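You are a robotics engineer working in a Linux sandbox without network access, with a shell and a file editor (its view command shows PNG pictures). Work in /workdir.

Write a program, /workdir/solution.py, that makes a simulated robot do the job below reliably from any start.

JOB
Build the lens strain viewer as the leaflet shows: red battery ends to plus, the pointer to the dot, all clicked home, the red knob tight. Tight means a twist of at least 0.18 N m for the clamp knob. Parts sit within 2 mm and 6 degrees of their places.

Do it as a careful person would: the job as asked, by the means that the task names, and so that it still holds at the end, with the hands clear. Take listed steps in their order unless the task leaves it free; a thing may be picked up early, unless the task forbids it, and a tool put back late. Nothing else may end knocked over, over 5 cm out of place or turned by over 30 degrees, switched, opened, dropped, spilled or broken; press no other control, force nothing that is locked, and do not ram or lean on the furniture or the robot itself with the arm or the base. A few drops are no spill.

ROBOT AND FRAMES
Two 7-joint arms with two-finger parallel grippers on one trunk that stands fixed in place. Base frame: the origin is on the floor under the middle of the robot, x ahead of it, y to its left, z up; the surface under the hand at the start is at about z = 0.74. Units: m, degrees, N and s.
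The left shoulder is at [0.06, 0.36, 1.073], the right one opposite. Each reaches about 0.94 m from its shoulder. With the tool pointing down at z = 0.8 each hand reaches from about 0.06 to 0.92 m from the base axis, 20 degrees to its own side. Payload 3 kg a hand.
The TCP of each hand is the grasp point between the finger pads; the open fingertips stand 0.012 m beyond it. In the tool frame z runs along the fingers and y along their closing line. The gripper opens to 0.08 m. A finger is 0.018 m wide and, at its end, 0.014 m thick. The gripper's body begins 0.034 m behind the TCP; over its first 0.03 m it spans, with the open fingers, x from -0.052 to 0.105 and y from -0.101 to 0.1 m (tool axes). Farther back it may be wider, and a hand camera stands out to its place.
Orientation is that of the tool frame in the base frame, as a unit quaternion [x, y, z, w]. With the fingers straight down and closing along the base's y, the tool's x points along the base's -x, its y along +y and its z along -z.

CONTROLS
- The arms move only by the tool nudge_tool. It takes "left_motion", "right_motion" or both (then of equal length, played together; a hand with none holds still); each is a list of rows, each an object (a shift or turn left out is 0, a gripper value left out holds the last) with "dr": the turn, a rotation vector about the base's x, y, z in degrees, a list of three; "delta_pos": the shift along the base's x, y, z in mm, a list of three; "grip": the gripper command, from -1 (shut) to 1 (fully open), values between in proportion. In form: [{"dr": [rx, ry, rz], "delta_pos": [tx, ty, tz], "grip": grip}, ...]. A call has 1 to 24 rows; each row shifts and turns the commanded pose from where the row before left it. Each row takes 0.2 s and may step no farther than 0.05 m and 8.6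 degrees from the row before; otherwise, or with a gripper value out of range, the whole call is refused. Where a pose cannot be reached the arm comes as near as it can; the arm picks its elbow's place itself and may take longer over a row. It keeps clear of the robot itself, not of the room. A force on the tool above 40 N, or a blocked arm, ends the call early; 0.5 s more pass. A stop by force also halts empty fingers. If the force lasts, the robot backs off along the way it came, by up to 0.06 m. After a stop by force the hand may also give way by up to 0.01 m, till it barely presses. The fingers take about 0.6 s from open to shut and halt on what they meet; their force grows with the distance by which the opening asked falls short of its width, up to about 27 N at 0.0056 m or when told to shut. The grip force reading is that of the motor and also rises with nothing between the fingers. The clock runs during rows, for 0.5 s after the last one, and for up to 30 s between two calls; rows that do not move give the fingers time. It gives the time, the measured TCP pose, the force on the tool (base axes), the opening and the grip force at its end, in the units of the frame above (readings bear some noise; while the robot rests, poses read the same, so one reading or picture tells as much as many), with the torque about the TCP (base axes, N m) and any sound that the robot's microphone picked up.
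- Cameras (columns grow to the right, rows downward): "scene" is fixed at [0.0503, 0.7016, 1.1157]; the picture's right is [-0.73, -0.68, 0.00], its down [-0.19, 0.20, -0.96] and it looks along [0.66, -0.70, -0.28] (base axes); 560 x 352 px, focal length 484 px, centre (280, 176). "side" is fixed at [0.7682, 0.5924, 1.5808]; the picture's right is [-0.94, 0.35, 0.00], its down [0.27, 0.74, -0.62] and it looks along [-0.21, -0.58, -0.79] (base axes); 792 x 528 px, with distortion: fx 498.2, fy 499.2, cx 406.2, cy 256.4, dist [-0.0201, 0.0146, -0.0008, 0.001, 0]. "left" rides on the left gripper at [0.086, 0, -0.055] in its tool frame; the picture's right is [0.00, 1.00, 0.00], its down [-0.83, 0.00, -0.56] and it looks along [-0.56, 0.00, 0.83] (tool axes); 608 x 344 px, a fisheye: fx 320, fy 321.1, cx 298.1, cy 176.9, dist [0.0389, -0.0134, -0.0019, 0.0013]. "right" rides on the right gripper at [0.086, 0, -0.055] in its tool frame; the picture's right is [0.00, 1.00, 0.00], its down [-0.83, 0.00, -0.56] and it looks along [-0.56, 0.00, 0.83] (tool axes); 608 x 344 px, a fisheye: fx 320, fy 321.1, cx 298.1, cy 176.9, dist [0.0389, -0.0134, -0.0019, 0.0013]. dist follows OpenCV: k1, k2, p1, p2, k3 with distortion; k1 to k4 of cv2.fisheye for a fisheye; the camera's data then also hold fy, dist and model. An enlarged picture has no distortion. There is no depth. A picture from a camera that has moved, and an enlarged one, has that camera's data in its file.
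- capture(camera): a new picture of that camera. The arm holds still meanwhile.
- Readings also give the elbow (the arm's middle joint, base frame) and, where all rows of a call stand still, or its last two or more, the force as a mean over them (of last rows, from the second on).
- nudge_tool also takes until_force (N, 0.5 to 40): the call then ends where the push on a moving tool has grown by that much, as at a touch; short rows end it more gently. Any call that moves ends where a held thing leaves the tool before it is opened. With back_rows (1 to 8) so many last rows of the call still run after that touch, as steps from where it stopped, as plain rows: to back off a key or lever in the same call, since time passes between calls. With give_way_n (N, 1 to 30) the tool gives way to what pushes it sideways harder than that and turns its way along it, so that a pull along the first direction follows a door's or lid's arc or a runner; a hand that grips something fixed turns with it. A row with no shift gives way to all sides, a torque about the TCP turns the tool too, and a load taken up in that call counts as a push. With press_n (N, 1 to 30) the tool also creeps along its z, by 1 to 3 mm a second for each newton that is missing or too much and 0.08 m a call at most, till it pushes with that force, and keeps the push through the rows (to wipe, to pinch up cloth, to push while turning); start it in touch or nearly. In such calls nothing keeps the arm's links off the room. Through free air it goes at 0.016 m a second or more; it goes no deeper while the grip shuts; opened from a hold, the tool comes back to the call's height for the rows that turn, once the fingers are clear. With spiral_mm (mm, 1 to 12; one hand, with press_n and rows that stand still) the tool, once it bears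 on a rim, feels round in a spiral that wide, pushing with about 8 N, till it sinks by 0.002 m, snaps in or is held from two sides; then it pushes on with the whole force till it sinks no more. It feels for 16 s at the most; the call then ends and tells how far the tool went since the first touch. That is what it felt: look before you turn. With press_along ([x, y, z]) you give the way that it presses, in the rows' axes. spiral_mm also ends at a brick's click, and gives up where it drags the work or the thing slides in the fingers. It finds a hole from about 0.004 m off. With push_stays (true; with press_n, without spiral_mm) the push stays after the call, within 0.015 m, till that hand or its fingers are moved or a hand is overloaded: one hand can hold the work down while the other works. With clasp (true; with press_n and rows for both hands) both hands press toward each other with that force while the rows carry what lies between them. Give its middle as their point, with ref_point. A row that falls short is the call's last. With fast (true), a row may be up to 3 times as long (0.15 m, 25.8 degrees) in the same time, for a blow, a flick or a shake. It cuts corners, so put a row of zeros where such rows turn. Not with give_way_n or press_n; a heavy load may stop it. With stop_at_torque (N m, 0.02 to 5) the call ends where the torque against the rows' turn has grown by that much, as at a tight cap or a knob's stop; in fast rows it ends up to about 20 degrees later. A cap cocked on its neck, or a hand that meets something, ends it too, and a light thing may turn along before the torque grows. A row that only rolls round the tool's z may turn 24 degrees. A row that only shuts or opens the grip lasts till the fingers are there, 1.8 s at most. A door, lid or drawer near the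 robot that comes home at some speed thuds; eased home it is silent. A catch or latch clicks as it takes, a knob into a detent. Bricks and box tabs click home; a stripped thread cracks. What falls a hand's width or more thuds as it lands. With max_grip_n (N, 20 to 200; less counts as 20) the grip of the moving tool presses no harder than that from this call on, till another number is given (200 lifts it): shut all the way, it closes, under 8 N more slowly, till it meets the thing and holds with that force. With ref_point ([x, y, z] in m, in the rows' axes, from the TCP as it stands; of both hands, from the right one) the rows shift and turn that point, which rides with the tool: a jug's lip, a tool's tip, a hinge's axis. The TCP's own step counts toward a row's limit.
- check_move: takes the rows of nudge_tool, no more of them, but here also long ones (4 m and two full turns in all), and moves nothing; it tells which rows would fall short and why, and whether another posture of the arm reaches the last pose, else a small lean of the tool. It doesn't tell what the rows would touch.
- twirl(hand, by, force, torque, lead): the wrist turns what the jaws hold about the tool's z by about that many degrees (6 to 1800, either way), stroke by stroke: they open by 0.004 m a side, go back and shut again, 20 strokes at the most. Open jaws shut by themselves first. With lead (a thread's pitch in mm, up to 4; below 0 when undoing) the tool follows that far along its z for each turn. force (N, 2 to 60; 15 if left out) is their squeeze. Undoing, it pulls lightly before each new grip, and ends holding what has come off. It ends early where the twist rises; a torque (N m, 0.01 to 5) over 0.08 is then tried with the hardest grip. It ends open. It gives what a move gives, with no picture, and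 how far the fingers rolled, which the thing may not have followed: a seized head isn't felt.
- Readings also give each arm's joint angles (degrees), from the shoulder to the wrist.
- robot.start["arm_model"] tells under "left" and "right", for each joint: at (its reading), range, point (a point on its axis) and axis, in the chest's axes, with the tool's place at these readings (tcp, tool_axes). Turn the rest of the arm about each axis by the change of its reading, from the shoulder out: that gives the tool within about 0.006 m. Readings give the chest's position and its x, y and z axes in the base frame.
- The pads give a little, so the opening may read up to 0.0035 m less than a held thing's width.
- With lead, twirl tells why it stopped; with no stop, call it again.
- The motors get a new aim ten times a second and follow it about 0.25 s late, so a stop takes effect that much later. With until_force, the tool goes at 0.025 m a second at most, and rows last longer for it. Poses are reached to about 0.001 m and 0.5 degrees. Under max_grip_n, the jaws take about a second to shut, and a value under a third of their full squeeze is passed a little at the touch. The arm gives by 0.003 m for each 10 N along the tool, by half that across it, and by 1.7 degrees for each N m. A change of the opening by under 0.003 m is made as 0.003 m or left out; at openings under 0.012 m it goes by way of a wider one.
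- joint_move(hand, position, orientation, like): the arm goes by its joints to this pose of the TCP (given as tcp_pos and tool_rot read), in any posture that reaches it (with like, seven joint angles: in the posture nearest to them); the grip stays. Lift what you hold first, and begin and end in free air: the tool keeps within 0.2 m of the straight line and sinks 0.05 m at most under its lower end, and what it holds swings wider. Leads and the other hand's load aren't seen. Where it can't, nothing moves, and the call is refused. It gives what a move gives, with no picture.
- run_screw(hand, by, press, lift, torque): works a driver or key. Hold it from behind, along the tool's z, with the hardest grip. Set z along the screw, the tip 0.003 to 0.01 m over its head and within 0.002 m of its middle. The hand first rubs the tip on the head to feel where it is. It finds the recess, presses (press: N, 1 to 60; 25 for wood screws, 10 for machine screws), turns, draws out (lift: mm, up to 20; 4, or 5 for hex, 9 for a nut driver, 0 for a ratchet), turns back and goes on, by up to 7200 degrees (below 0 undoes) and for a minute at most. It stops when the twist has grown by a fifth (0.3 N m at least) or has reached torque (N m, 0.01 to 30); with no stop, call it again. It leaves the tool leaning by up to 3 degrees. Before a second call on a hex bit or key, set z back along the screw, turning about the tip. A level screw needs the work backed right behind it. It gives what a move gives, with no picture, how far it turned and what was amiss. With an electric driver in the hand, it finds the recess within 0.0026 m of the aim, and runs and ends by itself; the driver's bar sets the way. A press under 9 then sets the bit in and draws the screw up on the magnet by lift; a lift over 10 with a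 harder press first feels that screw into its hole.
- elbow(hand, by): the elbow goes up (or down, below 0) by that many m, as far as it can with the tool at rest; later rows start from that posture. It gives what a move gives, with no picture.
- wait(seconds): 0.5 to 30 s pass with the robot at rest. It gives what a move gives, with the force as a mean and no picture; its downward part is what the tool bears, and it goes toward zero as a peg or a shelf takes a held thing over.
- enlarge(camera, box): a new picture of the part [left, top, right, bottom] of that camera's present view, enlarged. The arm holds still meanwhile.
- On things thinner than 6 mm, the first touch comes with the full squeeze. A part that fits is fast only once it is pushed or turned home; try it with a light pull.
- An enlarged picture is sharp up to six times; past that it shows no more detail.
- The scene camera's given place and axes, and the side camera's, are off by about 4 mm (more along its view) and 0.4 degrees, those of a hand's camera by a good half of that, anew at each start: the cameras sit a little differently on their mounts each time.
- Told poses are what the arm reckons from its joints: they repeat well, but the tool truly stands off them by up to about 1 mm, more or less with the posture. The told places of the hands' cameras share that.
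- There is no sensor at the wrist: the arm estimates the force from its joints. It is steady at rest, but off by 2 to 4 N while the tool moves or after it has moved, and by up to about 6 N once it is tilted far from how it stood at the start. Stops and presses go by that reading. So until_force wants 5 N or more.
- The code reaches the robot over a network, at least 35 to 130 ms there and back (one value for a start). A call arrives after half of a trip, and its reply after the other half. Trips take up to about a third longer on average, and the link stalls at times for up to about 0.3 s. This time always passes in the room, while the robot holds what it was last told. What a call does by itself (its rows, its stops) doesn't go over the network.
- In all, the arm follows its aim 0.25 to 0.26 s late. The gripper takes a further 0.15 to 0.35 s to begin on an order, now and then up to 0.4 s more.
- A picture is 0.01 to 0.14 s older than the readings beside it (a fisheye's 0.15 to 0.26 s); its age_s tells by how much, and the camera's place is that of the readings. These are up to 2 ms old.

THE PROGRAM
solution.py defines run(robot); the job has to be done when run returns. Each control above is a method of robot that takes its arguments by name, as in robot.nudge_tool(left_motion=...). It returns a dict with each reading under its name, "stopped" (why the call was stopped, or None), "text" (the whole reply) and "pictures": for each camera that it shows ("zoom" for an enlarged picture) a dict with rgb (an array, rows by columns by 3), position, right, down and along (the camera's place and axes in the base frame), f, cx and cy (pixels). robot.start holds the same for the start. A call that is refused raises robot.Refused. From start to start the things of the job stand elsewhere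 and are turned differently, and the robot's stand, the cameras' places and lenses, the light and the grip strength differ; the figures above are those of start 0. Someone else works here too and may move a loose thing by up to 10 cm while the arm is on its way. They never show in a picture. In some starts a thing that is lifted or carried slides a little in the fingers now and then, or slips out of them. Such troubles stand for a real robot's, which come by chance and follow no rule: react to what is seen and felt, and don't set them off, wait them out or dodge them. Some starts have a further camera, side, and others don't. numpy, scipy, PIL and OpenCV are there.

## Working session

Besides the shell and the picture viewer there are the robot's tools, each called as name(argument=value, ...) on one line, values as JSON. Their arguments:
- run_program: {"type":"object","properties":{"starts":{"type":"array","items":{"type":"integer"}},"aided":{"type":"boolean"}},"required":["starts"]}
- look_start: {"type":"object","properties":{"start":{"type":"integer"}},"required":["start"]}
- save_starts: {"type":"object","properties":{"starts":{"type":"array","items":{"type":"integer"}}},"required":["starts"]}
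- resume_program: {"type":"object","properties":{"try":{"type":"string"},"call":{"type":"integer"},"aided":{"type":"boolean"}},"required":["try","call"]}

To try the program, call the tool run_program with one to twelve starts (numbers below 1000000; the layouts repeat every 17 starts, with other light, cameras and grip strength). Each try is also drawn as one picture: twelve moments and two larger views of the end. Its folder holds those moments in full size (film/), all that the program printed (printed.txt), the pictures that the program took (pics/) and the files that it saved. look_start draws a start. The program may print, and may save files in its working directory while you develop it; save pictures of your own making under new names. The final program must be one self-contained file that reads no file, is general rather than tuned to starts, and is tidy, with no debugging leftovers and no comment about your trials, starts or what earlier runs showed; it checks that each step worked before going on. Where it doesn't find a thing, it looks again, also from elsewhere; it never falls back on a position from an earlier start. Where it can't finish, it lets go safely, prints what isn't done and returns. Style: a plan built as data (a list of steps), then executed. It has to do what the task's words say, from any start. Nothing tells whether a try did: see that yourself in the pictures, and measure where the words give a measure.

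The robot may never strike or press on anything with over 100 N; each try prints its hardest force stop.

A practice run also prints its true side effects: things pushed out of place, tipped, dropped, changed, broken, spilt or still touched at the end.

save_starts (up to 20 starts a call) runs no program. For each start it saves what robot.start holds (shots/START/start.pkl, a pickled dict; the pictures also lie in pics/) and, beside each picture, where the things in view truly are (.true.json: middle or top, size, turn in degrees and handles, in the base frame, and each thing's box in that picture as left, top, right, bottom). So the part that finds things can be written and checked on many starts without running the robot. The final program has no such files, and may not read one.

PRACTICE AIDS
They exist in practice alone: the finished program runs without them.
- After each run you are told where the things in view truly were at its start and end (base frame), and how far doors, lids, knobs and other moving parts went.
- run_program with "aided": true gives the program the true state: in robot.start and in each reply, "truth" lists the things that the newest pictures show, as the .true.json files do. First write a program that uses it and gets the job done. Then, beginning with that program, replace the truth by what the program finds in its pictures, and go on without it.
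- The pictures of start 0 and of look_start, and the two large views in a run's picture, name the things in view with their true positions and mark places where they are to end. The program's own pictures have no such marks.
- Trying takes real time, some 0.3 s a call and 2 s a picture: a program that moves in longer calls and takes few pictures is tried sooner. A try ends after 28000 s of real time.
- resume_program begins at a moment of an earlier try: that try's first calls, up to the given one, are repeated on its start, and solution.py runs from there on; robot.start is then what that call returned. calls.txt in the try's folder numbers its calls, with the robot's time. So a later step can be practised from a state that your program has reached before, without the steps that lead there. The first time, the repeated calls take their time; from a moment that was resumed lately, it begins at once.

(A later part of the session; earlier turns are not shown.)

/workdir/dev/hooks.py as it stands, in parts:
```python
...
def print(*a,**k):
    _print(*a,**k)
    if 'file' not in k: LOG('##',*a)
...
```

```bash
cd /workdir && cat src/g_arm.py; cat runs/057_start234/printed.txt
```

```text
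# ---------------------------------------------------------------- an arm

class Trouble(Exception):
    """A move or a step did not go as planned."""


class Lost(Trouble):
    """A trouble against which another attempt won't help."""


STILL = {"delta_pos": [0, 0, 0]}
# A held part, its pose in the tool frame and its width between the fingers.
Load = namedtuple("Load", "name shape T width")


class Chain:
    """The joints of one arm. Its postures keep the elbow near its highest."""
    READINESS = np.array([1, 1, 0.05, 1, 0.5, 1, 1])

    def __init__(self, model, chest):
        self.at = np.array(model["at"])
        self.low, self.high = np.array(model["range"]).T
        self.low[3] = 22
        self.points = apply(chest, np.array(model["point"]) * 1000)
        self.axes = unit(model["axis"]) @ chest[:3, :3].T
        x, _, z = model["tool_axes"]
        self.tool = chest @ frame(np.array(model["tcp"]) * 1000, z, np.array(x))

    def forward(self, joints):
        """The tool's pose, and a point on the axis and the axis of each joint."""
        turns = Rotation.from_rotvec(self.axes * np.radians(joints - self.at)[:, None]).as_matrix()
        T, points, axes = np.eye(4), np.empty((7, 3)), np.empty((7, 3))
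        for k, (p, R) in enumerate(zip(self.points, turns)):
            points[k], axes[k] = T[:3, :3] @ p + T[:3, 3], T[:3, :3] @ self.axes[k]
            T = T @ pose(p - R @ p, R)
        return T @ self.tool, points, axes

    def guess(self, goal):
        joints = np.array([0, 20, 0, 105, 0, 60, 0.0])
        joints[0] = heading(goal[:3, 3] - self.points[0]) * np.sign(self.axes[0, 2])
        joints[6] = wrap(heading(goal[:3, 1]) - heading(self.forward(joints)[0][:3, 1])) * np.sign(self.axes[6, 2])
        return joints

    def solve(self, goal, slack=6, near=None):
        """The joint angles for a tool pose, or None where a joint would have less than that slack."""
        joints = self.guess(goal) if near is None else np.array(near)
        for _ in range(40):
            T, points, axes = self.forward(joints)
            miss = np.r_[(goal[:3, 3] - T[:3, 3]) / 300, cv2.Rodrigues(goal[:3, :3] @ T[:3, :3].T)[0].ravel()]
            if np.abs(miss).max() < 0.003:
                middle = (self.low + self.high) / 2
                joints = wrap(joints - middle) + middle
                return joints if self.slack(joints) > slack else None
            J = np.c_[np.cross(axes, T[:3, 3] - points) / 300, axes].T
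            step = np.degrees(self.READINESS * (np.linalg.solve(J * self.READINESS @ J.T + 1e-3 * np.eye(6), miss) @ J))
            joints += step * min(1, 20 / np.abs(step).max())
        return None

    def slack(self, joints):
        return np.minimum(joints - self.low, self.high - joints).min()

    def links(self, joints):
        """Centres and radii of balls that cover the elbow, the forearm and the wrist."""
        tool, points, axes = self.forward(joints)
        elbow = [points[3] + 65 * axes[3], points[3] - 65 * axes[3]]
        forearm = np.linspace(points[3], points[4], 6)
        wrist = [points[5] + 70 * axes[5], points[5] - 55 * axes[5], apply(tool, (0, 0, -210))]
        return np.r_[elbow, forearm, wrist], np.r_[np.full(8, 68), 58, 58, 58]


class Arm:
    """One arm with its gripper and camera.

    `aim` follows the pose that the arm was last told to hold, `mount` is how far the camera sits off its told place,
    and `idle` is the force that the arm read before its last touch.
    """

    def __init__(self, link, side):
        self.link, self.side = link, side
        self.out = 1 if side == "left" else -1
        start = link.robot.start
        chest = pose(np.array(start["chest position"]) * 1000, np.array(start["chest axes"]).T)
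        self.chain = Chain(start["arm_model"][side], chest)
        self.lens = start["pictures"][side]
        self.mount, self.cast = np.eye(4), None
        self.aim, self.idle = self.tool, np.zeros(3)
        self.load = None

    def reading(self, name):
        return np.array(self.link.reading[f"{self.side}_{name}"], float)

    @property
    def tool(self):
        return pose(self.reading("tcp_pos") * 1000, Rotation.from_quat(self.reading("tool_rot")).as_matrix())

    @property
    def joints(self):
        return self.reading("joint angles")

    @property
    def gap(self):
        return float(self.reading("finger_gap")) * 1000

    @property
    def slipped(self):
        """Whether the fingers have closed much further since they took their part."""
        return self.load is not None and self.gap < 0.6 * self.load.width

    def nudge(self, rows, **options):
        """Plays rows; gives the reason of an early end, or None."""
        for first in range(0, len(rows), 24):
            self.link.call("nudge_tool", **{f"{self.side}_motion": rows[first:first + 24]}, **options)
            if self.link.reading["stopped"]:
                self.aim = self.tool
                return self.link.reading["stopped"]
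        return None

    def rows_through(self, poses, step):
        rows, here = [], self.aim
        for goal in poses:
            move = np.r_[goal[:3, 3] - here[:3, 3], untwist(goal @ inverse(here))[3:]]
            count = int(np.ceil(max(np.linalg.norm(move[:3]) / step, np.linalg.norm(move[3:]) / 8, 1e-6)))
            rows += [{"delta_pos": list(move[:3] / count), "dr": list(move[3:] / count)}] * count
            here = goal
        return rows

    def follow(self, poses, step=40, **options):
        """Moves through the poses; gives the reason of an early end, or None."""
        rows = self.rows_through(poses, step)
        self.aim = poses[-1]
        return self.nudge(rows, **options)

    def move(self, poses, step=40, **options):
        """Moves through free air and makes sure of the arrival."""
        for _ in range(3):
            stop = self.follow(poses, step, **options)
            if stop:
                raise Trouble(f"the {self.side} arm was stopped: {stop}")
            distance, turned = apart(self.tool, poses[-1])
            if distance < 2.5 and turned < 1.5:
                return
            self.aim, poses = self.tool, poses[-1:]
            if distance > 25 or turned > 8:
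                break
        raise Trouble(f"the {self.side} arm fell short of its pose")

    def swing(self, joints, goal):
        """Goes by the joints to a pose in free air, in that posture; where this is refused, the same way by rows."""
        try:
            self.link.call("joint_move", hand=self.side, position=list(goal[:3, 3] / 1000), like=list(joints),
                           orientation=list(Rotation.from_matrix(goal[:3, :3]).as_quat()))
        except Trouble:
            way = [self.chain.forward(each)[0] for each in np.linspace(self.joints, joints, 7)[1:-1]]
            return self.move([*way, goal], 25)
        self.aim = goal
        if self.link.reading["stopped"] or apart(self.tool, goal)[0] > 10:
            self.aim = self.tool
            raise Trouble(f"the {self.side} arm was stopped: {self.link.reading['stopped']}")

    def slide(self, by, step=10, **options):
        return self.follow([shift(*by) @ self.aim], step, **options)

    def trim(self, goal, within=0.3, free=None, tries=5):
        """Works off what the arm misses of a pose close by, but for a miss along `free`."""
        for attempt in range(tries):
            miss = goal[:3, 3] - self.tool[:3, 3]
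            spin = untwist(goal @ inverse(self.tool))[3:]
            across = miss if free is None else miss - free * (miss @ free)
            if np.linalg.norm(across) < within and np.linalg.norm(miss) < 1.2 and np.linalg.norm(spin) < 0.5:
                return
            gain = 1.0 if attempt == 0 and np.linalg.norm(miss) > 1.5 else 0.7
            axes = twist(np.r_[0, 0, 0, gain * spin])[:3, :3] @ self.aim[:3, :3]
            self.follow([pose(self.aim[:3, 3] + gain * miss, axes)], 5)

    def rest(self, rows=2):
        self.nudge([STILL] * rows)

    def feel(self, by, force=7, step=2):
        """Slides till the push grows by that force; tells whether it did."""
        self.idle = self.reading("force")
        stop = self.slide(by, step, until_force=force)
        if self.slipped:
            raise Trouble(f"the {self.load.name} slipped from its grip")
        return stop is not None

    def press(self, enough):
        """Pushes down ever harder, till that is enough or the push is 31 N; tells whether it was enough.

        Under load the arm gives outward about its shoulder, which would jam the part, so it is steered against that.
        """
        if enough():
            return True
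        self.rest(2)
        start = self.tool[:3, 3]
        out = (start - self.chain.points[0]) * (1, 1, 0)
        way = -Z - out * (self.chain.points[0, 2] - start[2]) / (out @ out)
        for _ in range(16):
            force = self.reading("force")
            if enough() or np.linalg.norm(force) > 31:
                break
            aside = 0.7 * (start - self.tool[:3, 3] + 0.25 * (force - self.idle)) * (1, 1, 0)
            rows = self.rows_through([shift(*2 * way + aside) @ self.aim], 1.2)
            self.aim = shift(*2 * way + aside) @ self.aim
            if self.nudge(rows + [STILL] * 2):
                break
        self.follow([pose(self.tool[:3, 3], self.aim[:3, :3])], 3)
        return enough()

    def open_to(self, gap):
        """Moves the fingers; once more if they were halted by a stop. Tells whether they got their way."""
        return any(self.nudge([{"grip": float(np.clip(gap / 40 - 1, -1, 1))}]) is None for _ in range(2))

    def look(self, point, radius):
        """An enlarged picture of what lies within the radius of a point."""
        lens = self.lens
        p = apply(inverse(self.tool @ LENS @ self.mount), point)
        off = np.arctan2(np.hypot(p[0], p[1]), p[2])
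        bent = off * (1 + sum(k * off ** (2 * i + 2) for i, k in enumerate(lens["dist"])))
        middle = np.array([lens["cx"], lens["cy"]]) + lens["f"] * bent * unit(p[:2])
        size = np.array(lens["rgb"].shape[1::-1], float)
        middle = np.clip(middle, 12, size - 12)
        half = np.minimum(max(45, lens["f"] * np.arctan(radius / np.linalg.norm(p))), np.minimum(middle, size - middle))
        box = [float(v) for v in np.r_[middle - half, middle + half].round(2)]
        picture = self.link.robot.enlarge(camera=self.side, box=box)["pictures"]["zoom"]
        view = View(picture)
        view.tool = pose(self.tool[:3, 3], (view.T @ inverse(LENS))[:3, :3])
        view.T = view.tool @ LENS @ self.mount
        if self.cast is None:
            self.cast = table_tint(view.rgb)
        view.hand, view.cast = fingers(view.tool, self.gap), self.cast
        return view


class Link:
    """The robot, its newest readings and the number of clicks that it has heard."""

    def __init__(self, robot):
        self.robot, self.reading, self.clicks = robot, robot.start, 0

    def call(self, name, **arguments):
        try:
            self.reading = getattr(self.robot, name)(**arguments)
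        except self.robot.Refused as refusal:
            raise Trouble(f"{name} was refused: {refusal}") from None
        self.clicks += any(word in str(self.reading.get("heard")) for word in ("snap", "click"))
        return self.reading
battery 1: built in
battery 2: built in
cover: built in
dimmer knob: built in
lamp: built in
diffuser cup: built in
teal ring: built in
column: built in
filter arm: built in
clamp knob: built in
yellow ring: built in
eyepiece: built in
```

run_program(starts=[236,237,238,239,240,241])

```text
start 236: the program ran to its end; ended at 962 s after 574 calls; force stops 0; side effects: none; picture: runs/058_start236/film.png
truly, at the start (base frame, m): diffuser cup middle [0.489, -0.202, 0.766], turned 102.0 degrees; teal filter ring middle [0.467, -0.317, 0.756], turned -93.0 degrees; filter arm middle [0.655, 0.381, 0.771], turned -88.0 degrees; yellow filter ring middle [0.71, -0.093, 0.757], turned -88.0 degrees; eyepiece middle [0.669, -0.274, 0.766], turned -44.0 degrees; battery middle [0.704, 0.276, 0.759], turned 171.0 degrees; battery middle [0.493, 0.228, 0.759], turned -28.0 degrees; battery cover middle [0.559, 0.413, 0.761], turned -111.0 degrees; lamp module middle [0.713, -0.196, 0.763], turned 19.0 degrees; square column middle [0.654, 0.259, 0.821], turned -88.0 degrees; clamp knob middle [0.634, -0.108, 0.759], turned -72.0 degrees; dimmer knob middle [0.735, -0.285, 0.753], turned 45.0 degrees; right strain viewer parts board middle [0.599, -0.225, 0.75], turned -90.0 degrees; left strain viewer parts board middle [0.581, 0.336, 0.755], turned -88.0 degrees; viewer housing middle [0.629, 0.055, 0.764], turned -90.0 degrees
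truly, at the end (base frame, m): diffuser cup middle [0.659, 0.056, 0.792], turned 108.0 degrees; teal filter ring middle [0.659, 0.056, 0.804], turned -49.0 degrees; filter arm middle [0.659, 0.083, 0.87], turned -90.0 degrees; yellow filter ring middle [0.659, 0.056, 0.87], turned -123.0 degrees; eyepiece middle [0.658, 0.056, 0.886], turned -43.0 degrees; battery middle [0.591, 0.027, 0.766], turned -90.0 degrees; battery middle [0.591, 0.085, 0.766], turned -90.0 degrees; battery cover middle [0.591, 0.056, 0.783], turned -90.0 degrees; lamp module middle [0.659, 0.056, 0.79], turned 90.0 degrees; square column middle [0.659, 0.124, 0.829], turned 0.0 degrees; clamp knob middle [0.659, 0.124, 0.89], turned -73.0 degrees; dimmer knob middle [0.661, -0.01, 0.786], turned -89.0 degrees
battery 1: built in
battery 2: built in
cover: built in
dimmer knob: built in
lamp: built in
diffuser cup: built in
teal ring: built in
column: built in
filter arm: built in
clamp knob: built in
yellow ring: built in
eyepiece: built in

start 237: the program ran to its end; ended at 1121 s after 645 calls; force stops 0; side effects: none; picture: runs/058_start237/film.png
truly, at the start (base frame, m): diffuser cup middle [0.685, -0.373, 0.766], turned 72.0 degrees; teal filter ring middle [0.542, -0.146, 0.758], turned -68.0 degrees; filter arm middle [0.648, 0.316, 0.771], turned -92.0 degrees; yellow filter ring middle [0.543, -0.289, 0.761], turned 55.0 degrees; eyepiece middle [0.608, -0.382, 0.766], turned -123.0 degrees; battery middle [0.548, 0.188, 0.759], turned -11.0 degrees; battery middle [0.467, 0.23, 0.759], turned 159.0 degrees; battery cover middle [0.566, 0.368, 0.761], turned 89.0 degrees; lamp module middle [0.754, -0.27, 0.753], turned -52.0 degrees; square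 column middle [0.639, 0.194, 0.821], turned -92.0 degrees; clamp knob middle [0.465, -0.206, 0.753], turned 127.0 degrees; dimmer knob middle [0.462, -0.273, 0.753], turned -158.0 degrees; left strain viewer parts board middle [0.572, 0.277, 0.755], turned -92.0 degrees; right strain viewer parts board middle [0.599, -0.275, 0.75], turned -90.0 degrees; viewer housing middle [0.629, 0.005, 0.764], turned -90.0 degrees
truly, at the end (base frame, m): diffuser cup middle [0.665, -0.001, 0.792], turned 64.0 degrees; teal filter ring middle [0.665, -0.001, 0.804], turned -119.0 degrees; filter arm middle [0.667, 0.026, 0.87], turned -94.0 degrees; yellow filter ring middle [0.665, -0.001, 0.87], turned 55.0 degrees; eyepiece middle [0.665, -0.002, 0.886], turned -126.0 degrees; battery middle [0.596, -0.026, 0.766], turned -94.0 degrees; battery middle [0.599, 0.032, 0.767], turned -94.0 degrees; battery cover middle [0.597, 0.003, 0.783], turned 86.0 degrees; lamp module middle [0.665, -0.002, 0.79], turned -94.0 degrees; square column middle [0.67, 0.066, 0.829], turned -94.0 degrees; clamp knob middle [0.67, 0.066, 0.89], turned -2.0 degrees; dimmer knob middle [0.663, -0.067, 0.786], turned -94.0 degrees
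battery 1: built in
battery 2: built in
cover: built in
dimmer knob: built in
lamp: built in
diffuser cup: built in
teal ring: built in
column: built in
filter arm: built in
clamp knob: built in
yellow ring: built in
eyepiece: built in

start 238: the program ran to its end; ended at 1076 s after 630 calls; force stops 0; side effects: none; picture: runs/058_start238/film.png
truly, at the start (base frame, m): diffuser cup middle [0.573, -0.337, 0.766], turned 91.0 degrees; teal filter ring middle [0.618, -0.41, 0.757], turned 25.0 degrees; filter arm middle [0.724, 0.327, 0.771], turned -90.0 degrees; yellow filter ring middle [0.768, -0.153, 0.757], turned -171.0 degrees; eyepiece middle [0.738, -0.425, 0.762], turned 6.0 degrees; battery middle [0.496, 0.246, 0.747], turned -68.0 degrees; battery middle [0.527, 0.183, 0.759], turned -126.0 degrees; battery cover middle [0.625, 0.266, 0.761], turned 72.0 degrees; lamp module middle [0.814, -0.254, 0.751], turned -55.0 degrees; square column middle [0.719, 0.205, 0.821], turned -90.0 degrees; clamp knob middle [0.673, -0.139, 0.75], turned 157.0 degrees; dimmer knob middle [0.643, -0.341, 0.76], turned -157.0 degrees; left strain viewer parts board middle [0.649, 0.285, 0.755], turned -90.0 degrees; right strain viewer parts board middle [0.645, -0.278, 0.75], turned -85.0 degrees; viewer housing middle [0.679, 0.005, 0.764], turned -90.0 degrees
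truly, at the end (base frame, m): diffuser cup middle [0.71, 0.005, 0.792], turned 84.0 degrees; teal filter ring middle [0.71, 0.005, 0.804], turned -22.0 degrees; filter arm middle [0.71, 0.033, 0.87], turned -90.0 degrees; yellow filter ring middle [0.71, 0.006, 0.87], turned -145.0 degrees; eyepiece middle [0.71, 0.005, 0.886], turned -129.0 degrees; battery middle [0.642, 0.034, 0.766], turned -90.0 degrees; battery middle [0.642, -0.023, 0.766], turned -90.0 degrees; battery cover middle [0.642, 0.005, 0.783], turned 90.0 degrees; lamp module middle [0.71, 0.006, 0.79], turned -90.0 degrees; square column middle [0.71, 0.073, 0.829], turned 0.0 degrees; clamp knob middle [0.71, 0.073, 0.89], turned 108.0 degrees; dimmer knob middle [0.712, -0.061, 0.786], turned -91.0 degrees
battery 1: the left arm was stopped: stopped (left hand): the held thing left the tool; the commanded pose is now the measured one
battery 1: built in
battery 2: built in
cover: built in
dimmer knob: built in
lamp: built in
diffuser cup: built in
teal ring: built in
column: built in
filter arm: built in
clamp knob: built in
yellow ring: built in
eyepiece: built in

start 239: the program ran to its end; ended at 1189 s after 688 calls; force stops 0; side effects: none; picture: runs/058_start239/film.png
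truly, at the start (base frame, m): diffuser cup middle [0.459, -0.328, 0.761], turned -111.0 degrees; teal filter ring middle [0.566, -0.407, 0.756], turned -48.0 degrees; filter arm middle [0.674, 0.327, 0.771], turned -90.0 degrees; yellow filter ring middle [0.476, -0.198, 0.761], turned 21.0 degrees; eyepiece middle [0.672, -0.314, 0.766], turned 33.0 degrees; battery middle [0.661, 0.478, 0.747], turned -167.0 degrees; battery middle [0.612, 0.119, 0.747], turned -52.0 degrees; battery cover middle [0.468, 0.42, 0.757], turned -167.0 degrees; lamp module middle [0.663, -0.472, 0.751], turned -85.0 degrees; square column middle [0.669, 0.205, 0.821], turned -90.0 degrees; clamp knob middle [0.599, -0.171, 0.759], turned -160.0 degrees; dimmer knob middle [0.542, -0.212, 0.76], turned 66.0 degrees; left strain viewer parts board middle [0.599, 0.285, 0.755], turned -90.0 degrees; right strain viewer parts board middle [0.599, -0.275, 0.75], turned -90.0 degrees; viewer housing middle [0.629, 0.005, 0.764], turned -90.0 degrees; strain viewer leaflet middle [0.902, -0.014, 0.873], turned -102.0 degrees
truly, at the end (base frame, m): diffuser cup middle [0.659, 0.003, 0.792], turned -67.0 degrees; teal filter ring middle [0.659, 0.003, 0.804], turned -93.0 degrees; filter arm middle [0.658, 0.03, 0.87], turned -90.0 degrees; yellow filter ring middle [0.659, 0.003, 0.87], turned 20.0 degrees; eyepiece middle [0.659, 0.003, 0.886], turned 33.0 degrees; battery middle [0.59, 0.031, 0.767], turned -89.0 degrees; battery middle [0.591, -0.027, 0.766], turned -90.0 degrees; battery cover middle [0.59, 0.002, 0.783], turned 91.0 degrees; lamp module middle [0.658, 0.003, 0.79], turned -89.0 degrees; square column middle [0.658, 0.071, 0.829], turned -89.0 degrees; clamp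 knob middle [0.658, 0.071, 0.89], turned -175.0 degrees; dimmer knob middle [0.661, -0.063, 0.786], turned -90.0 degrees
battery 1: built in
battery 2: built in
cover: built in
dimmer knob: built in
lamp: built in
diffuser cup: built in
teal ring: built in
column: built in
filter arm: built in
clamp knob: built in
yellow ring: built in
eyepiece: built in

start 240: the program ran to its end; ended at 1192 s after 643 calls; force stops 0; side effects: none; picture: runs/058_start240/film.png
truly, at the start (base frame, m): diffuser cup middle [0.484, -0.28, 0.766], turned -83.0 degrees; teal filter ring middle [0.684, -0.302, 0.758], turned 110.0 degrees; filter arm middle [0.629, 0.385, 0.771], turned -81.0 degrees; yellow filter ring middle [0.466, -0.152, 0.758], turned -170.0 degrees; eyepiece middle [0.559, -0.331, 0.766], turned -139.0 degrees; battery middle [0.468, 0.324, 0.759], turned -6.0 degrees; battery middle [0.502, 0.216, 0.759], turned 44.0 degrees; battery cover middle [0.528, 0.452, 0.761], turned 84.0 degrees; lamp module middle [0.72, -0.161, 0.763], turned -149.0 degrees; square column middle [0.642, 0.264, 0.821], turned -81.0 degrees; clamp knob middle [0.638, -0.119, 0.759], turned -112.0 degrees; dimmer knob middle [0.543, -0.122, 0.76], turned 76.0 degrees; right strain viewer parts board middle [0.588, -0.221, 0.75], turned -101.0 degrees; viewer housing middle [0.629, 0.055, 0.764], turned -90.0 degrees; left strain viewer parts board middle [0.561, 0.332, 0.755], turned -81.0 degrees; strain viewer leaflet middle [0.915, 0.104, 0.873], turned -72.0 degrees
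truly, at the end (base frame, m): diffuser cup middle [0.659, 0.056, 0.792], turned -75.0 degrees; teal filter ring middle [0.66, 0.057, 0.804], turned 82.0 degrees; filter arm middle [0.659, 0.083, 0.87], turned -90.0 degrees; yellow filter ring middle [0.659, 0.057, 0.87], turned 65.0 degrees; eyepiece middle [0.659, 0.056, 0.886], turned 107.0 degrees; battery middle [0.591, 0.085, 0.766], turned -89.0 degrees; battery middle [0.591, 0.027, 0.766], turned -90.0 degrees; battery cover middle [0.591, 0.056, 0.783], turned 90.0 degrees; lamp module middle [0.659, 0.056, 0.79], turned -90.0 degrees; square column middle [0.658, 0.124, 0.829], turned 0.0 degrees; clamp knob middle [0.658, 0.124, 0.89], turned -101.0 degrees; dimmer knob middle [0.661, -0.01, 0.786], turned -90.0 degrees
battery 1: built in
battery 2: built in
cover: built in
dimmer knob: built in
lamp: built in
diffuser cup: built in
teal ring: built in
column: built in
filter arm: built in
clamp knob: built in
yellow ring: built in
eyepiece: the right arm was stopped: stopped (right hand): the held thing left the tool; the commanded pose is now the measured one
eyepiece: built in

start 241: the program ran to its end; ended at 1202 s after 684 calls; force stops 0; side effects: none; picture: runs/058_start241/film.png
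truly, at the start (base frame, m): diffuser cup middle [0.503, -0.243, 0.766], turned 7.0 degrees; teal filter ring middle [0.527, -0.356, 0.756], turned 130.0 degrees; filter arm middle [0.556, 0.378, 0.771], turned -88.0 degrees; yellow filter ring middle [0.44, -0.348, 0.761], turned -22.0 degrees; eyepiece middle [0.462, -0.138, 0.766], turned 30.0 degrees; battery middle [0.681, 0.227, 0.747], turned -77.0 degrees; battery middle [0.543, 0.159, 0.747], turned 164.0 degrees; battery cover middle [0.45, 0.398, 0.761], turned 63.0 degrees; lamp module middle [0.575, -0.049, 0.751], turned 64.0 degrees; square column middle [0.556, 0.256, 0.821], turned -88.0 degrees; clamp knob middle [0.366, -0.291, 0.753], turned 108.0 degrees; dimmer knob middle [0.555, -0.188, 0.76], turned 24.0 degrees; left strain viewer parts board middle [0.482, 0.333, 0.755], turned -88.0 degrees; right strain viewer parts board middle [0.499, -0.225, 0.75], turned -90.0 degrees; viewer housing middle [0.529, 0.055, 0.764], turned -90.0 degrees; strain viewer leaflet middle [0.83, 0.135, 0.873], turned -76.0 degrees
truly, at the end (base frame, m): diffuser cup middle [0.559, 0.055, 0.792], turned 7.0 degrees; teal filter ring middle [0.559, 0.055, 0.804], turned 82.0 degrees; filter arm middle [0.559, 0.082, 0.87], turned -90.0 degrees; yellow filter ring middle [0.559, 0.055, 0.87], turned -22.0 degrees; eyepiece middle [0.558, 0.055, 0.886], turned 30.0 degrees; battery middle [0.49, 0.027, 0.766], turned -90.0 degrees; battery middle [0.491, 0.084, 0.766], turned -90.0 degrees; battery cover middle [0.49, 0.055, 0.783], turned 90.0 degrees; lamp module middle [0.558, 0.055, 0.79], turned 90.0 degrees; square column middle [0.559, 0.123, 0.829], turned 0.0 degrees; clamp knob middle [0.559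, 0.123, 0.89], turned 149.0 degrees; dimmer knob middle [0.56, -0.011, 0.786], turned -90.0 degrees
battery 1: built in
battery 2: built in
cover: built in
dimmer knob: built in
lamp: built in
diffuser cup: built in
teal ring: built in
column: built in
filter arm: built in
clamp knob: built in
yellow ring: built in
eyepiece: built in
```

```bash
cd /workdir && cmp solution.py dev/old/solution_057.py && echo same; cat dev/lp.py; cat dev/mont.py; ls runs/058_start237/film; ls runs/058_start237/pics | wc -l; grep -n -E "twirl" runs/058_start237/calls.txt; cat runs/058_start237/printed.txt
```

```text
same
"""list pictures of a clean run: python dev/lp.py RUN first last"""
import json,glob,sys,numpy as np
for f in sorted(glob.glob('/workdir/runs/%s/pics/*zoom.json'%sys.argv[1]),key=lambda f:int(f.split('/')[-1].split('_')[0])):
    n=int(f.split('/')[-1].split('_')[0])
    if int(sys.argv[2])<=n<=int(sys.argv[3]):
        j=json.load(open(f)); print(n,*np.round(np.array(j['position'])*1000).astype(int),'f%d'%j['f'],end=' | ')
print()
import cv2,numpy as np,sys
def mont(files,out,cols=3,size=500,rot=False,label=True):
    ims=[]
    for f in files:
        im=cv2.imread(f) if isinstance(f,str) else f
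        if rot: im=im[::-1,::-1]
        s=size/max(im.shape[:2]); im=cv2.resize(im,None,fx=s,fy=s,interpolation=cv2.INTER_AREA if s<1 else cv2.INTER_CUBIC)
        ims.append(im)
        if label and isinstance(f,str): cv2.putText(im,f.split('/')[-1][:-4],(3,14),0,0.45,(0,255,255),1)
    H=max(i.shape[0] for i in ims); W=max(i.shape[1] for i in ims)
    rows=(len(ims)+cols-1)//cols
    o=np.zeros((rows*H,cols*W,3),np.uint8)
    for k,im in enumerate(ims): o[k//cols*H:k//cols*H+im.shape[0],k%cols*W:k%cols*W+im.shape[1]]=im
    cv2.imwrite(out,o)
if __name__=='__main__':
    mont(sys.argv[4:],sys.argv[1],int(sys.argv[2]),abs(int(sys.argv[3])),rot=int(sys.argv[3])<0)
00_0s.png
01_41s.png
02_66s.png
03_139s.png
04_195s.png
05_270s.png
06_337s.png
07_465s.png
08_636s.png
09_887s.png
10_1004s.png
11_1121s.png
242
556:556 886.6 s twirl
557:557 951.9 s twirl
558:558 997.2 s twirl
battery 1: built in
battery 2: built in
cover: built in
dimmer knob: built in
lamp: built in
diffuser cup: built in
teal ring: built in
column: built in
filter arm: built in
clamp knob: built in
yellow ring: built in
eyepiece: built in
```

View /workdir/runs/058_start237/film.png

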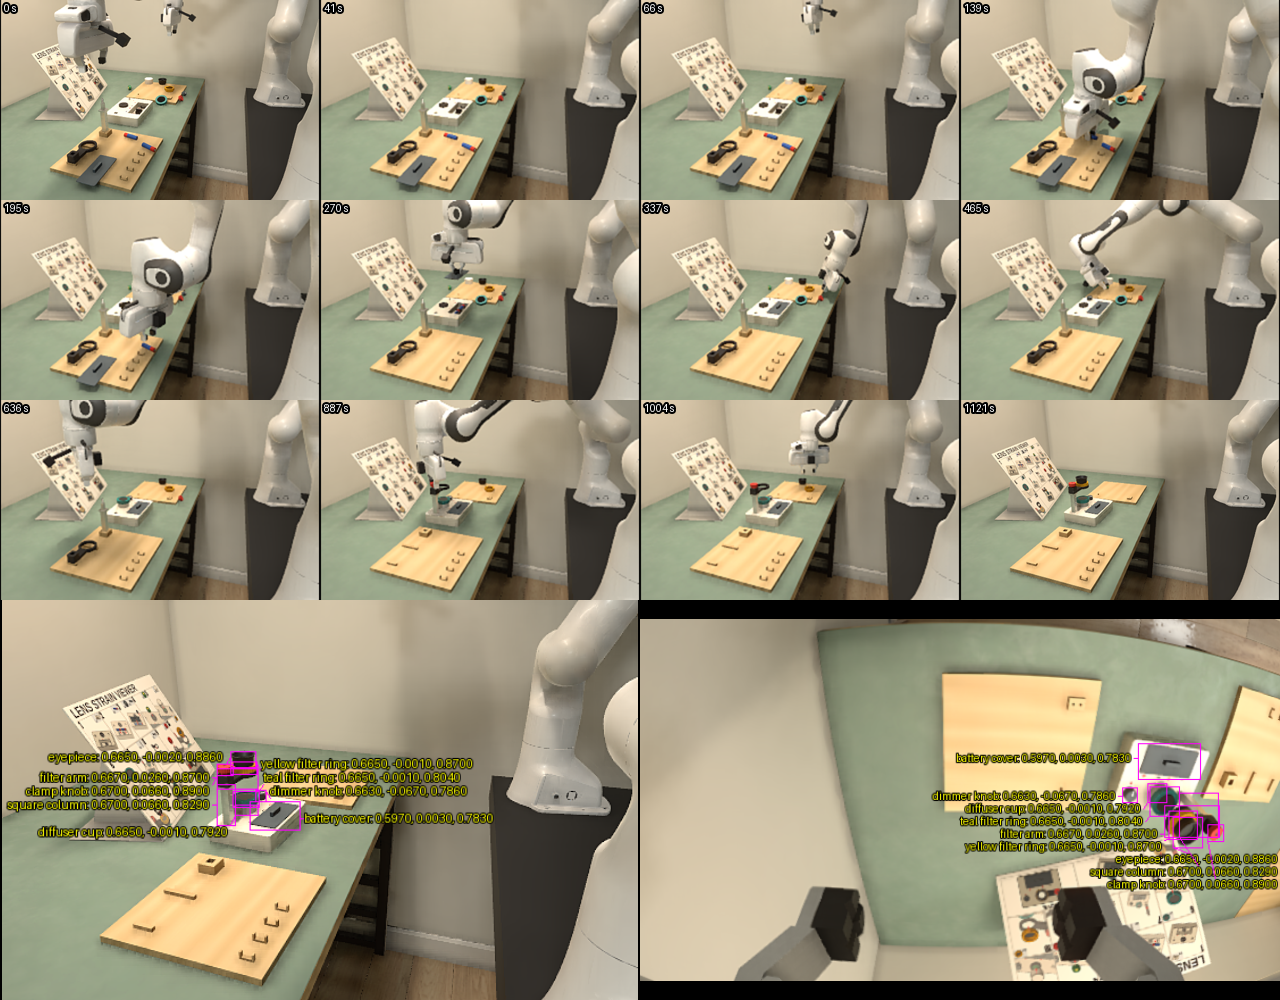

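```bash
cd /workdir && python - <<'E'
import cv2,glob,numpy as np
fs=sorted(glob.glob('runs/058_start237/film/*.png'))
ims=[cv2.imread(f) for f in fs]
print(ims[0].shape)
H,W=ims[0].shape[:2]
out=[]
for f,im in zip(fs,ims):
    c=im[int(.45*H):int(.68*H),int(.30*W):int(.52*W)]
    c=cv2.resize(c,None,fx=3.2*560/W,fy=3.2*560/W,interpolation=cv2.INTER_CUBIC)
    for x in range(0,c.shape[1],50): cv2.line(c,(x,0),(x,c.shape[0]),(0,255,255),1) if x in (50,350) else None
    cv2.putText(c,f.split('/')[-1],(3,14),0,0.5,(0,0,255),1)
    out.append(c)
cv2.imwrite('/tmp/m.png',np.vstack([np.hstack(out[i:i+3]) for i in (0,3,6,9)]))
E
python dev/lp.py 058_start237 0 2000 | fold -w 220 | tail -22
```

```text
(400, 640, 3)
5 502 168 1108 f412 | 9 540 79 951 f468 | 13 741 42 951 f465 | 16 657 156 918 f467 | 20 571 -99 952 f469 | 24 442 294 1119 f414 | 27 618 406 1143 f414 | 31 730 294 1144 f415 | 37 504 -169 1109 f412 | 41 536 -72 952 f467 
| 45 738 -37 952 f468 | 48 653 -150 918 f467 | 52 568 106 952 f467 | 56 444 -285 1119 f409 | 59 620 -397 1145 f409 | 63 732 -286 1144 f408 | 69 496 276 909 f1069 | 75 649 188 908 f1067 | 83 464 204 864 f1054 | 97 592 62 
908 f290 | 100 592 62 860 f850 | 101 592 62 860 f406 | 119 592 60 862 f910 | 124 483 329 907 f1069 | 128 370 194 907 f1066 | 133 546 199 862 f1053 | 148 592 118 909 f375 | 151 591 118 861 f850 | 153 591 118 861 f406 | 17
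2 590 119 864 f946 | 176 445 411 948 f749 | 179 662 449 948 f750 | 184 569 452 865 f505 | 196 592 89 912 f335 | 199 591 90 864 f416 | 200 591 90 864 f393 | 218 592 90 881 f468 | 225 392 -214 889 f1265 | 228 447 -366 889 
f1267 | 236 366 -303 826 f1431 | 249 671 -114 948 f455 | 252 670 -113 900 f1221 | 253 670 -113 900 f404 | 272 670 -112 912 f1330 | 276 741 -360 890 f1253 | 279 846 -235 890 f1252 | 284 691 -320 854 f1452 | 299 602 -331 8
48 f1162 | 310 590 -332 903 f1253 | 313 750 -303 902 f1252 | 319 656 -278 910 f1492 | 331 767 -271 785 f1165 | 342 810 -271 845 f1253 | 345 741 -407 824 f1253 | 353 695 -276 902 f1527 | 368 575 3 922 f336 | 371 575 3 874
 f1173 | 372 575 3 874 f376 | 389 574 2 888 f1252 | 392 635 -284 916 f1034 | 396 635 -462 917 f1034 | 400 631 -439 869 f994 | 408 600 -56 923 f335 | 411 601 -56 884 f788 | 412 601 -56 884 f415 | 424 600 -55 885 f850 | 42
7 525 -248 909 f1015 | 430 640 -112 909 f1014 | 435 545 -206 886 f991 | 444 596 -60 926 f347 | 447 596 -60 878 f760 | 448 596 -60 878 f373 | 459 597 -58 891 f824 | 465 516 238 1012 f732 | 469 737 277 1012 f731 | 473 553 
196 962 f593 | 484 574 74 1006 f483 | 487 573 74 957 f481 | 488 573 74 957 f660 | 503 573 73 963 f550 | 508 553 237 949 f789 | 511 626 435 949 f790 | 515 652 441 877 f688 | 524 660 158 1018 f650 | 527 659 159 982 f615 | 
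528 659 159 982 f478 | 537 660 158 966 f636 | 544 450 -300 891 f1230 | 548 555 -175 891 f1227 | 555 484 -206 898 f1457 | 571 535 -279 826 f1134 | 582 555 -292 898 f1229 | 585 698 -210 898 f1230 | 589 546 -276 863 f1429 |
 598 601 13 1028 f546 | 601 600 13 980 f1136 | 602 600 13 980 f398 | 611 672 -12 986 f1215 | 616 596 -378 912 f1025 | 619 440 -376 882 f1023 | 623 483 -348 869 f1006 | 633 600 -56 1004 f512 | 636 600 -54 956 f791 | 637 6
00 -54 956 f393 | 641 600 -55 957 f397 | 644 601 -55 959 f805 | 645 601 -55 959 f400 | 658 606 -63 972 f899 | 661 574 -66 1035 f504 | 664 766 -32 1034 f503 | 667 706 -418 916 f1021 | 670 541 -500 887 f1021 | 674 548 -441
 878 f1036 | 684 602 -58 1024 f554 | 687 602 -57 976 f811 | 688 602 -57 976 f412 | 694 602 -58 989 f901 | 
```

View /tmp/m.png

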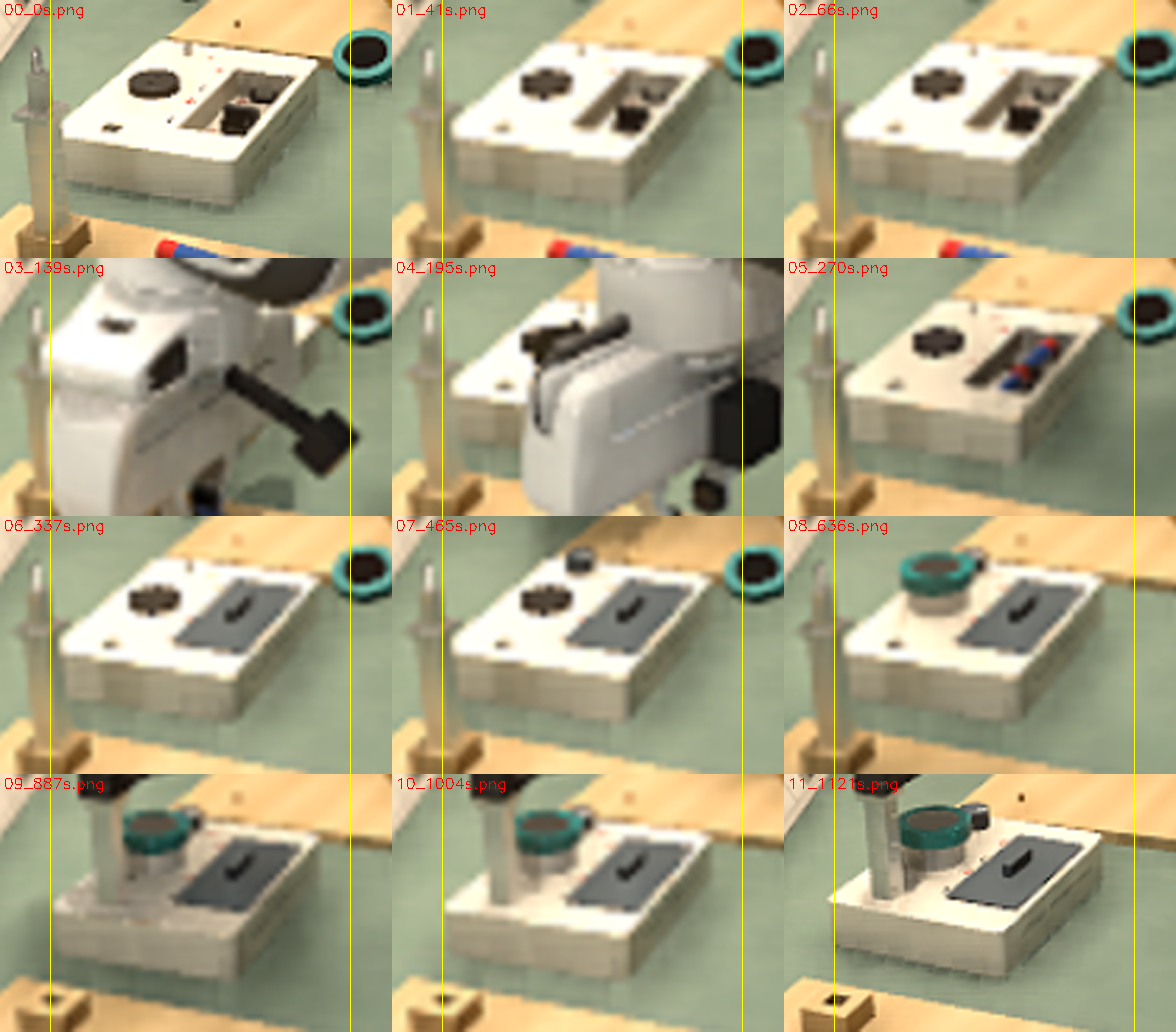

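```bash
cd /workdir && ls runs/058_start237/pics | grep -E "^6(3[3-9]|4|5|6[0-4])" | tr '\n' ' '; R=runs/058_start237/pics; python dev/mont.py /tmp/m.png 3 420 $R/633_zoom.png $R/636_zoom.png $R/637_zoom.png $R/641_zoom.png $R/644_zoom.png $R/645_zoom.png $R/658_zoom.png $R/661_zoom.png $R/664_zoom.png; sed -n 575,622p runs/058_start237/calls.txt | tr '\n' ';'; sed -n 1,200p src/j_scout.py
```

```text
633_zoom.json 633_zoom.png 636_zoom.json 636_zoom.png 637_zoom.json 637_zoom.png 641_zoom.json 641_zoom.png 644_zoom.json 644_zoom.png 645_zoom.json 645_zoom.png 658_zoom.json 658_zoom.png 661_zoom.json 661_zoom.png 664_zoom.json 664_zoom.png 575 1019.0 s nudge_tool;576 1020.0 s nudge_tool;577 1022.0 s nudge_tool;578 1023.0 s nudge_tool;579 1025.4 s joint_move;580 1026.2 s nudge_tool;581 1026.2 s enlarge;582 1029.1 s nudge_tool;583 1029.9 s nudge_tool;584 1030.0 s enlarge;585 1032.2 s enlarge;586 1033.6 s nudge_tool;587 1035.2 s nudge_tool;588 1036.8 s nudge_tool;589 1036.9 s enlarge;590 1037.8 s nudge_tool;591 1038.5 s nudge_tool;592 1038.7 s enlarge;593 1040.9 s enlarge;594 1042.4 s nudge_tool;595 1043.9 s nudge_tool;596 1045.5 s nudge_tool;597 1046.3 s nudge_tool;598 1047.1 s nudge_tool;599 1047.9 s nudge_tool;600 1049.5 s nudge_tool;601 1062.1 s nudge_tool;602 1063.3 s nudge_tool;603 1064.5 s nudge_tool;604 1066.7 s nudge_tool;605 1066.8 s enlarge;606 1068.2 s joint_move;607 1069.0 s nudge_tool;608 1069.0 s enlarge;609 1072.8 s joint_move;610 1073.5 s nudge_tool;611 1073.7 s enlarge;612 1079.0 s joint_move;613 1079.8 s nudge_tool;614 1079.9 s enlarge;615 1082.4 s joint_move;616 1083.2 s nudge_tool;617 1083.3 s enlarge;618 1084.6 s nudge_tool;619 1086.5 s joint_move;620 1087.3 s nudge_tool;621 1087.4 s enlarge;622 1088.4 s nudge_tool;

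# ---------------------------------------------------------------- looking round

# Big parts come first, so that a small one of the same colour is not taken for a piece of them.
SEARCH_ORDER = ("column", "filter arm", "cover", "battery 1", "battery 2", "eyepiece", "teal ring", "yellow ring",
                "diffuser cup", "clamp knob", "lamp", "dimmer knob")
# Where the lamp can stand upright with its pins in two holes, which then set its heading.
LAMP_HOLDERS = {"right board": shift(-85, 85, 8), "housing": shift(31, 0, 12.9)}


class Scout:
    """Moves the arms, one at a time, and keeps the record of the room up to date with their cameras."""

    def __init__(self, robot):
        self.link, self.room = Link(robot), Room()
        self.arms = [Arm(self.link, side) for side in ("left", "right")]
        self.parked, self.calibrated = set(), set()
        self.last_seen, self.heading_known = {}, False

    def seat(self, step):
        return self.room.place(step.on) @ step.seat

    def travel(self, arm, goal):
        first, last, ends = self.room.route(arm, goal)
        if apart(first, arm.aim)[0] > 0.5:
            arm.move([first], 25)
        stages = int(np.abs(ends[1] - ends[0])[:6].max() / 60) + 1
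        for joints in np.linspace(*ends, stages + 1)[1:-1]:
            arm.swing(joints, arm.chain.forward(joints)[0])
        arm.swing(ends[1], last)
        if apart(last, goal)[0] > 0.5:
            arm.move([goal], 5, until_force=12)
        arm.rest(1)

    def park(self, *but):
        for arm in self.arms:
            if arm not in but and arm not in self.parked:
                self.travel(arm, upright((450, 380 * arm.out, 1200)))
                self.parked.add(arm)

    def go(self, arm, goal):
        self.park(arm)
        self.parked.discard(arm)
        self.travel(arm, goal)

    def arms_for(self, point):
        """The arms, first the one on whose side of the housing the point lies."""
        return self.arms if point[1] > self.room.place("housing")[1, 3] else self.arms[::-1]

    def look_round(self, arm, point, distance, radius, count, *but, **options):
        """Gives views of a point from different sides, one after the other."""
        for tool in self.room.vantages(arm, point, distance, count, *but, **options):
            self.go(arm, tool)
            yield arm.look(point, radius)

    def look_from_above(self, arm, point, yaw, pitch):
        """A wide view of the table round a point, or None if the arm can't get there."""
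        tool = looking_at(point, 400, yaw * arm.out, pitch)
        if self.room.posture(arm, tool) is None or self.room.hand_space(tool, 80) < 13:
            return None
        self.go(arm, tool)
        return arm.look(point, 270)

    def fit_housing(self, views, hiding=()):
        """Moves the housing's record onto views that show it about where it was; tells whether they do.

        The second try leaves out the battery bay, which a fallen part may hide.
        """
        T = self.room.place("housing")
        for fallen, least in (([], 0.55), ([(OVER_BAY, T)], 0.6)):
            match = fit_about(HOUSING, T, views, 5, 0.8, (5, 3, 1.5, 0.8, 0.4), (5, 5, 0.05, 0.01, 0.01, 3),
                              others=[*self.room.bodies("housing"), *hiding, *fallen])
            if match.share > least:
                self.room.put_housing(match.T)
                return True
        return False

    def calibrate(self, arm, views):
        """Works out how the camera sits on its mount, and the housing's pose, from views of the housing."""
        housing = self.room.place("housing")
        matches = [(view, fit_about(HOUSING, housing, [view], 6, 0.85, (8, 5, 3, 1.5, 0.8, 0.5))) for view in views]
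        matches = [(view, match) for view, match in matches if match.share > 0.72]
        if len(matches) < 3:
            return False

        def placed(x):
            return housing @ shift(*x[6:9]) @ turn(Z, x[9])

        def misses(x):
            each = [untwist(inverse(placed(x)) @ view.T @ twist(x[:6]) @ inverse(view.T) @ match.T)
                    for view, match in matches]
            return np.r_[(each / np.array([0.3, 0.3, 0.3, 0.1, 0.1, 0.07])).ravel(),
                         x[:6] / [2, 2, 2.5, 0.25, 0.25, 0.25], x[8] / 0.5]

        x = least_squares(misses, np.zeros(10)).x
        arm.mount = twist(x[:6])
        self.calibrated.add(arm)
        self.room.put_housing(placed(x))
        return True

    def seek_housing(self, arm):
        """Finds the housing anew, from afar and then from close by; gives the wide view."""
        for x, yaw in ((600, -60), (540, -100), (660, -30), (600, -140)):
            view = self.look_from_above(arm, np.array([x, 0, TABLE_HEIGHT + 20]), yaw, 5)
            T = view and find_housing([view], self.room.riders())
            if T is not None:
                self.room.put_housing(T)
            if view is None or "housing" not in self.room.things:
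                continue
            point = self.room.place("housing")[:3, 3]
            if arm in self.calibrated:
                if self.fit_housing(list(self.look_round(arm, point, 230, 125, 2, "housing"))):
                    return view
            elif self.calibrate(arm, list(self.look_round(arm, point, 210, 125, 4, "housing"))):
                view.T = view.T @ arm.mount
                return view
        raise Trouble("the housing is not in sight")

    def survey(self, turned=0):
        """Looks over the whole table and records anew all that is loose."""
        room, views = self.room, []
        for arm, board, shape in zip(self.arms, ("left board", "right board"), (LEFT_BOARD, RIGHT_BOARD)):
            views.append(self.seek_housing(arm))
            side = shift(*room.place("housing")[:3, 3] + (-10, 290 * arm.out, -18))
            wide = [self.look_from_above(arm, side[:3, 3], yaw + turned, pitch)
                    for yaw, pitch in ((0, 8), (-90, 18), (-180, 18))]
            wide = [view for view in wide if view]
            around = room.place(board) if board in room.things else shift(-25, 0, -8) @ side
            T = find_board(wide, shape, around) if wide else None
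            if T is not None:
                room.things[board] = (shape, T)
            views += wide
        if "leaflet" not in room.things:
            T = find_leaflet(views, room.place("housing") @ shift(200, 0, -38))
            room.things.update({} if T is None else {"leaflet": (LEAFLET, T)})
            room.area = table_outline(views)
        loose = [name for name in SEARCH_ORDER if name not in room.built]
        for name in loose:
            room.things.pop(name, None)
        ratings = {name: self.spot(name, views, [20]) for name in loose}
        for name in loose:
            if ratings[name] < SURE:
                self.spot(name, views, [48, 75, 102, 130], ratings[name])

    def spot(self, name, views, heights, least=LIKELY):
        """Seeks a part in wide views, with its middle at about these heights over the table; gives the best rating.

        A find is recorded if it rates above `least`. The tall column counts as standing in its holder unless it is seen
        elsewhere, so that the arms keep off there.
        """
        room, kind, bodies = self.room, kind_of(name), self.room.bodies(name)
        if kind.shape is COLUMN and "left board" in room.things and name not in room.things:
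            held = room.place("left board") @ shift(70, -80, 2.3)
            match = fit_about(COLUMN, held, views, 3, 0.6, (2, 1, 0.6), (2, 2, 1, 0.5, 0.5, 1), others=bodies)
            room.things[name] = (COLUMN, match.T)
            if match.share > 0.45:
                return SURE
        places = (site for height in heights for site in sites(views, kind, bodies, room.area, height))
        rating, match = seek(views, kind, bodies, places)
        if rating > least:
            room.things[name] = (kind.shape, match.T)
        return max(rating, least)

    def look_about(self, name):
        """Seeks a part round and below the place where it was last seen."""
        if name not in self.last_seen:
            return
        point = np.r_[self.last_seen[name][:2], TABLE_HEIGHT + 20]
        for arm in self.arms_for(point):
            views = list(self.look_round(arm, point, 310, 170, 3, pitches=(14, 0, 26)))
            if views:
                self.spot(name, views, np.arange(20, max(90, self.last_seen[name][2] - TABLE_HEIGHT + 15), 27))
                return

    def inspect(self, name):
        """Fits a loose part from close by; gives the views, or None if it is not where the record has it."""
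        room, kind = self.room, kind_of(name)
        point, views, bodies = room.middle(name), [], room.bodies(name)
        upright_lamp = kind.shape is LAMP and room.place(name)[2, 2] > 0.5
        self.last_seen[name] = point
        for arm in self.arms_for(point):
            for view in self.look_round(arm, point, 150 + 1.2 * kind.shape.reach, kind.shape.reach + 25, 4 - len(views),
                                        name, pitches=(-36, -28, -20, -5) if upright_lamp else (0, -14, 16)):
                views.append(view)
                if len(views) < 2:
                    continue
                match = settle(views, kind, [room.place(name)], bodies)
                if match.share < 0.8:
                    rating, other = seek(views, kind, bodies, [point])
                    match = other if rating > LIKELY and other.surplus > match.surplus else match
                if match.share < 0.4:
                    del room.things[name]
                    return None
                T = self.key(views, kind, match.T, bodies)
                room.things[name] = (kind.shape, match.T if T is None else T)
                self.heading_known = T is not None
                if match.share > (0.75, 0.65, 0.5)[len(views) - 2] and (self.heading_known or len(views) == 4):
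                    return views
        del room.things[name]
```

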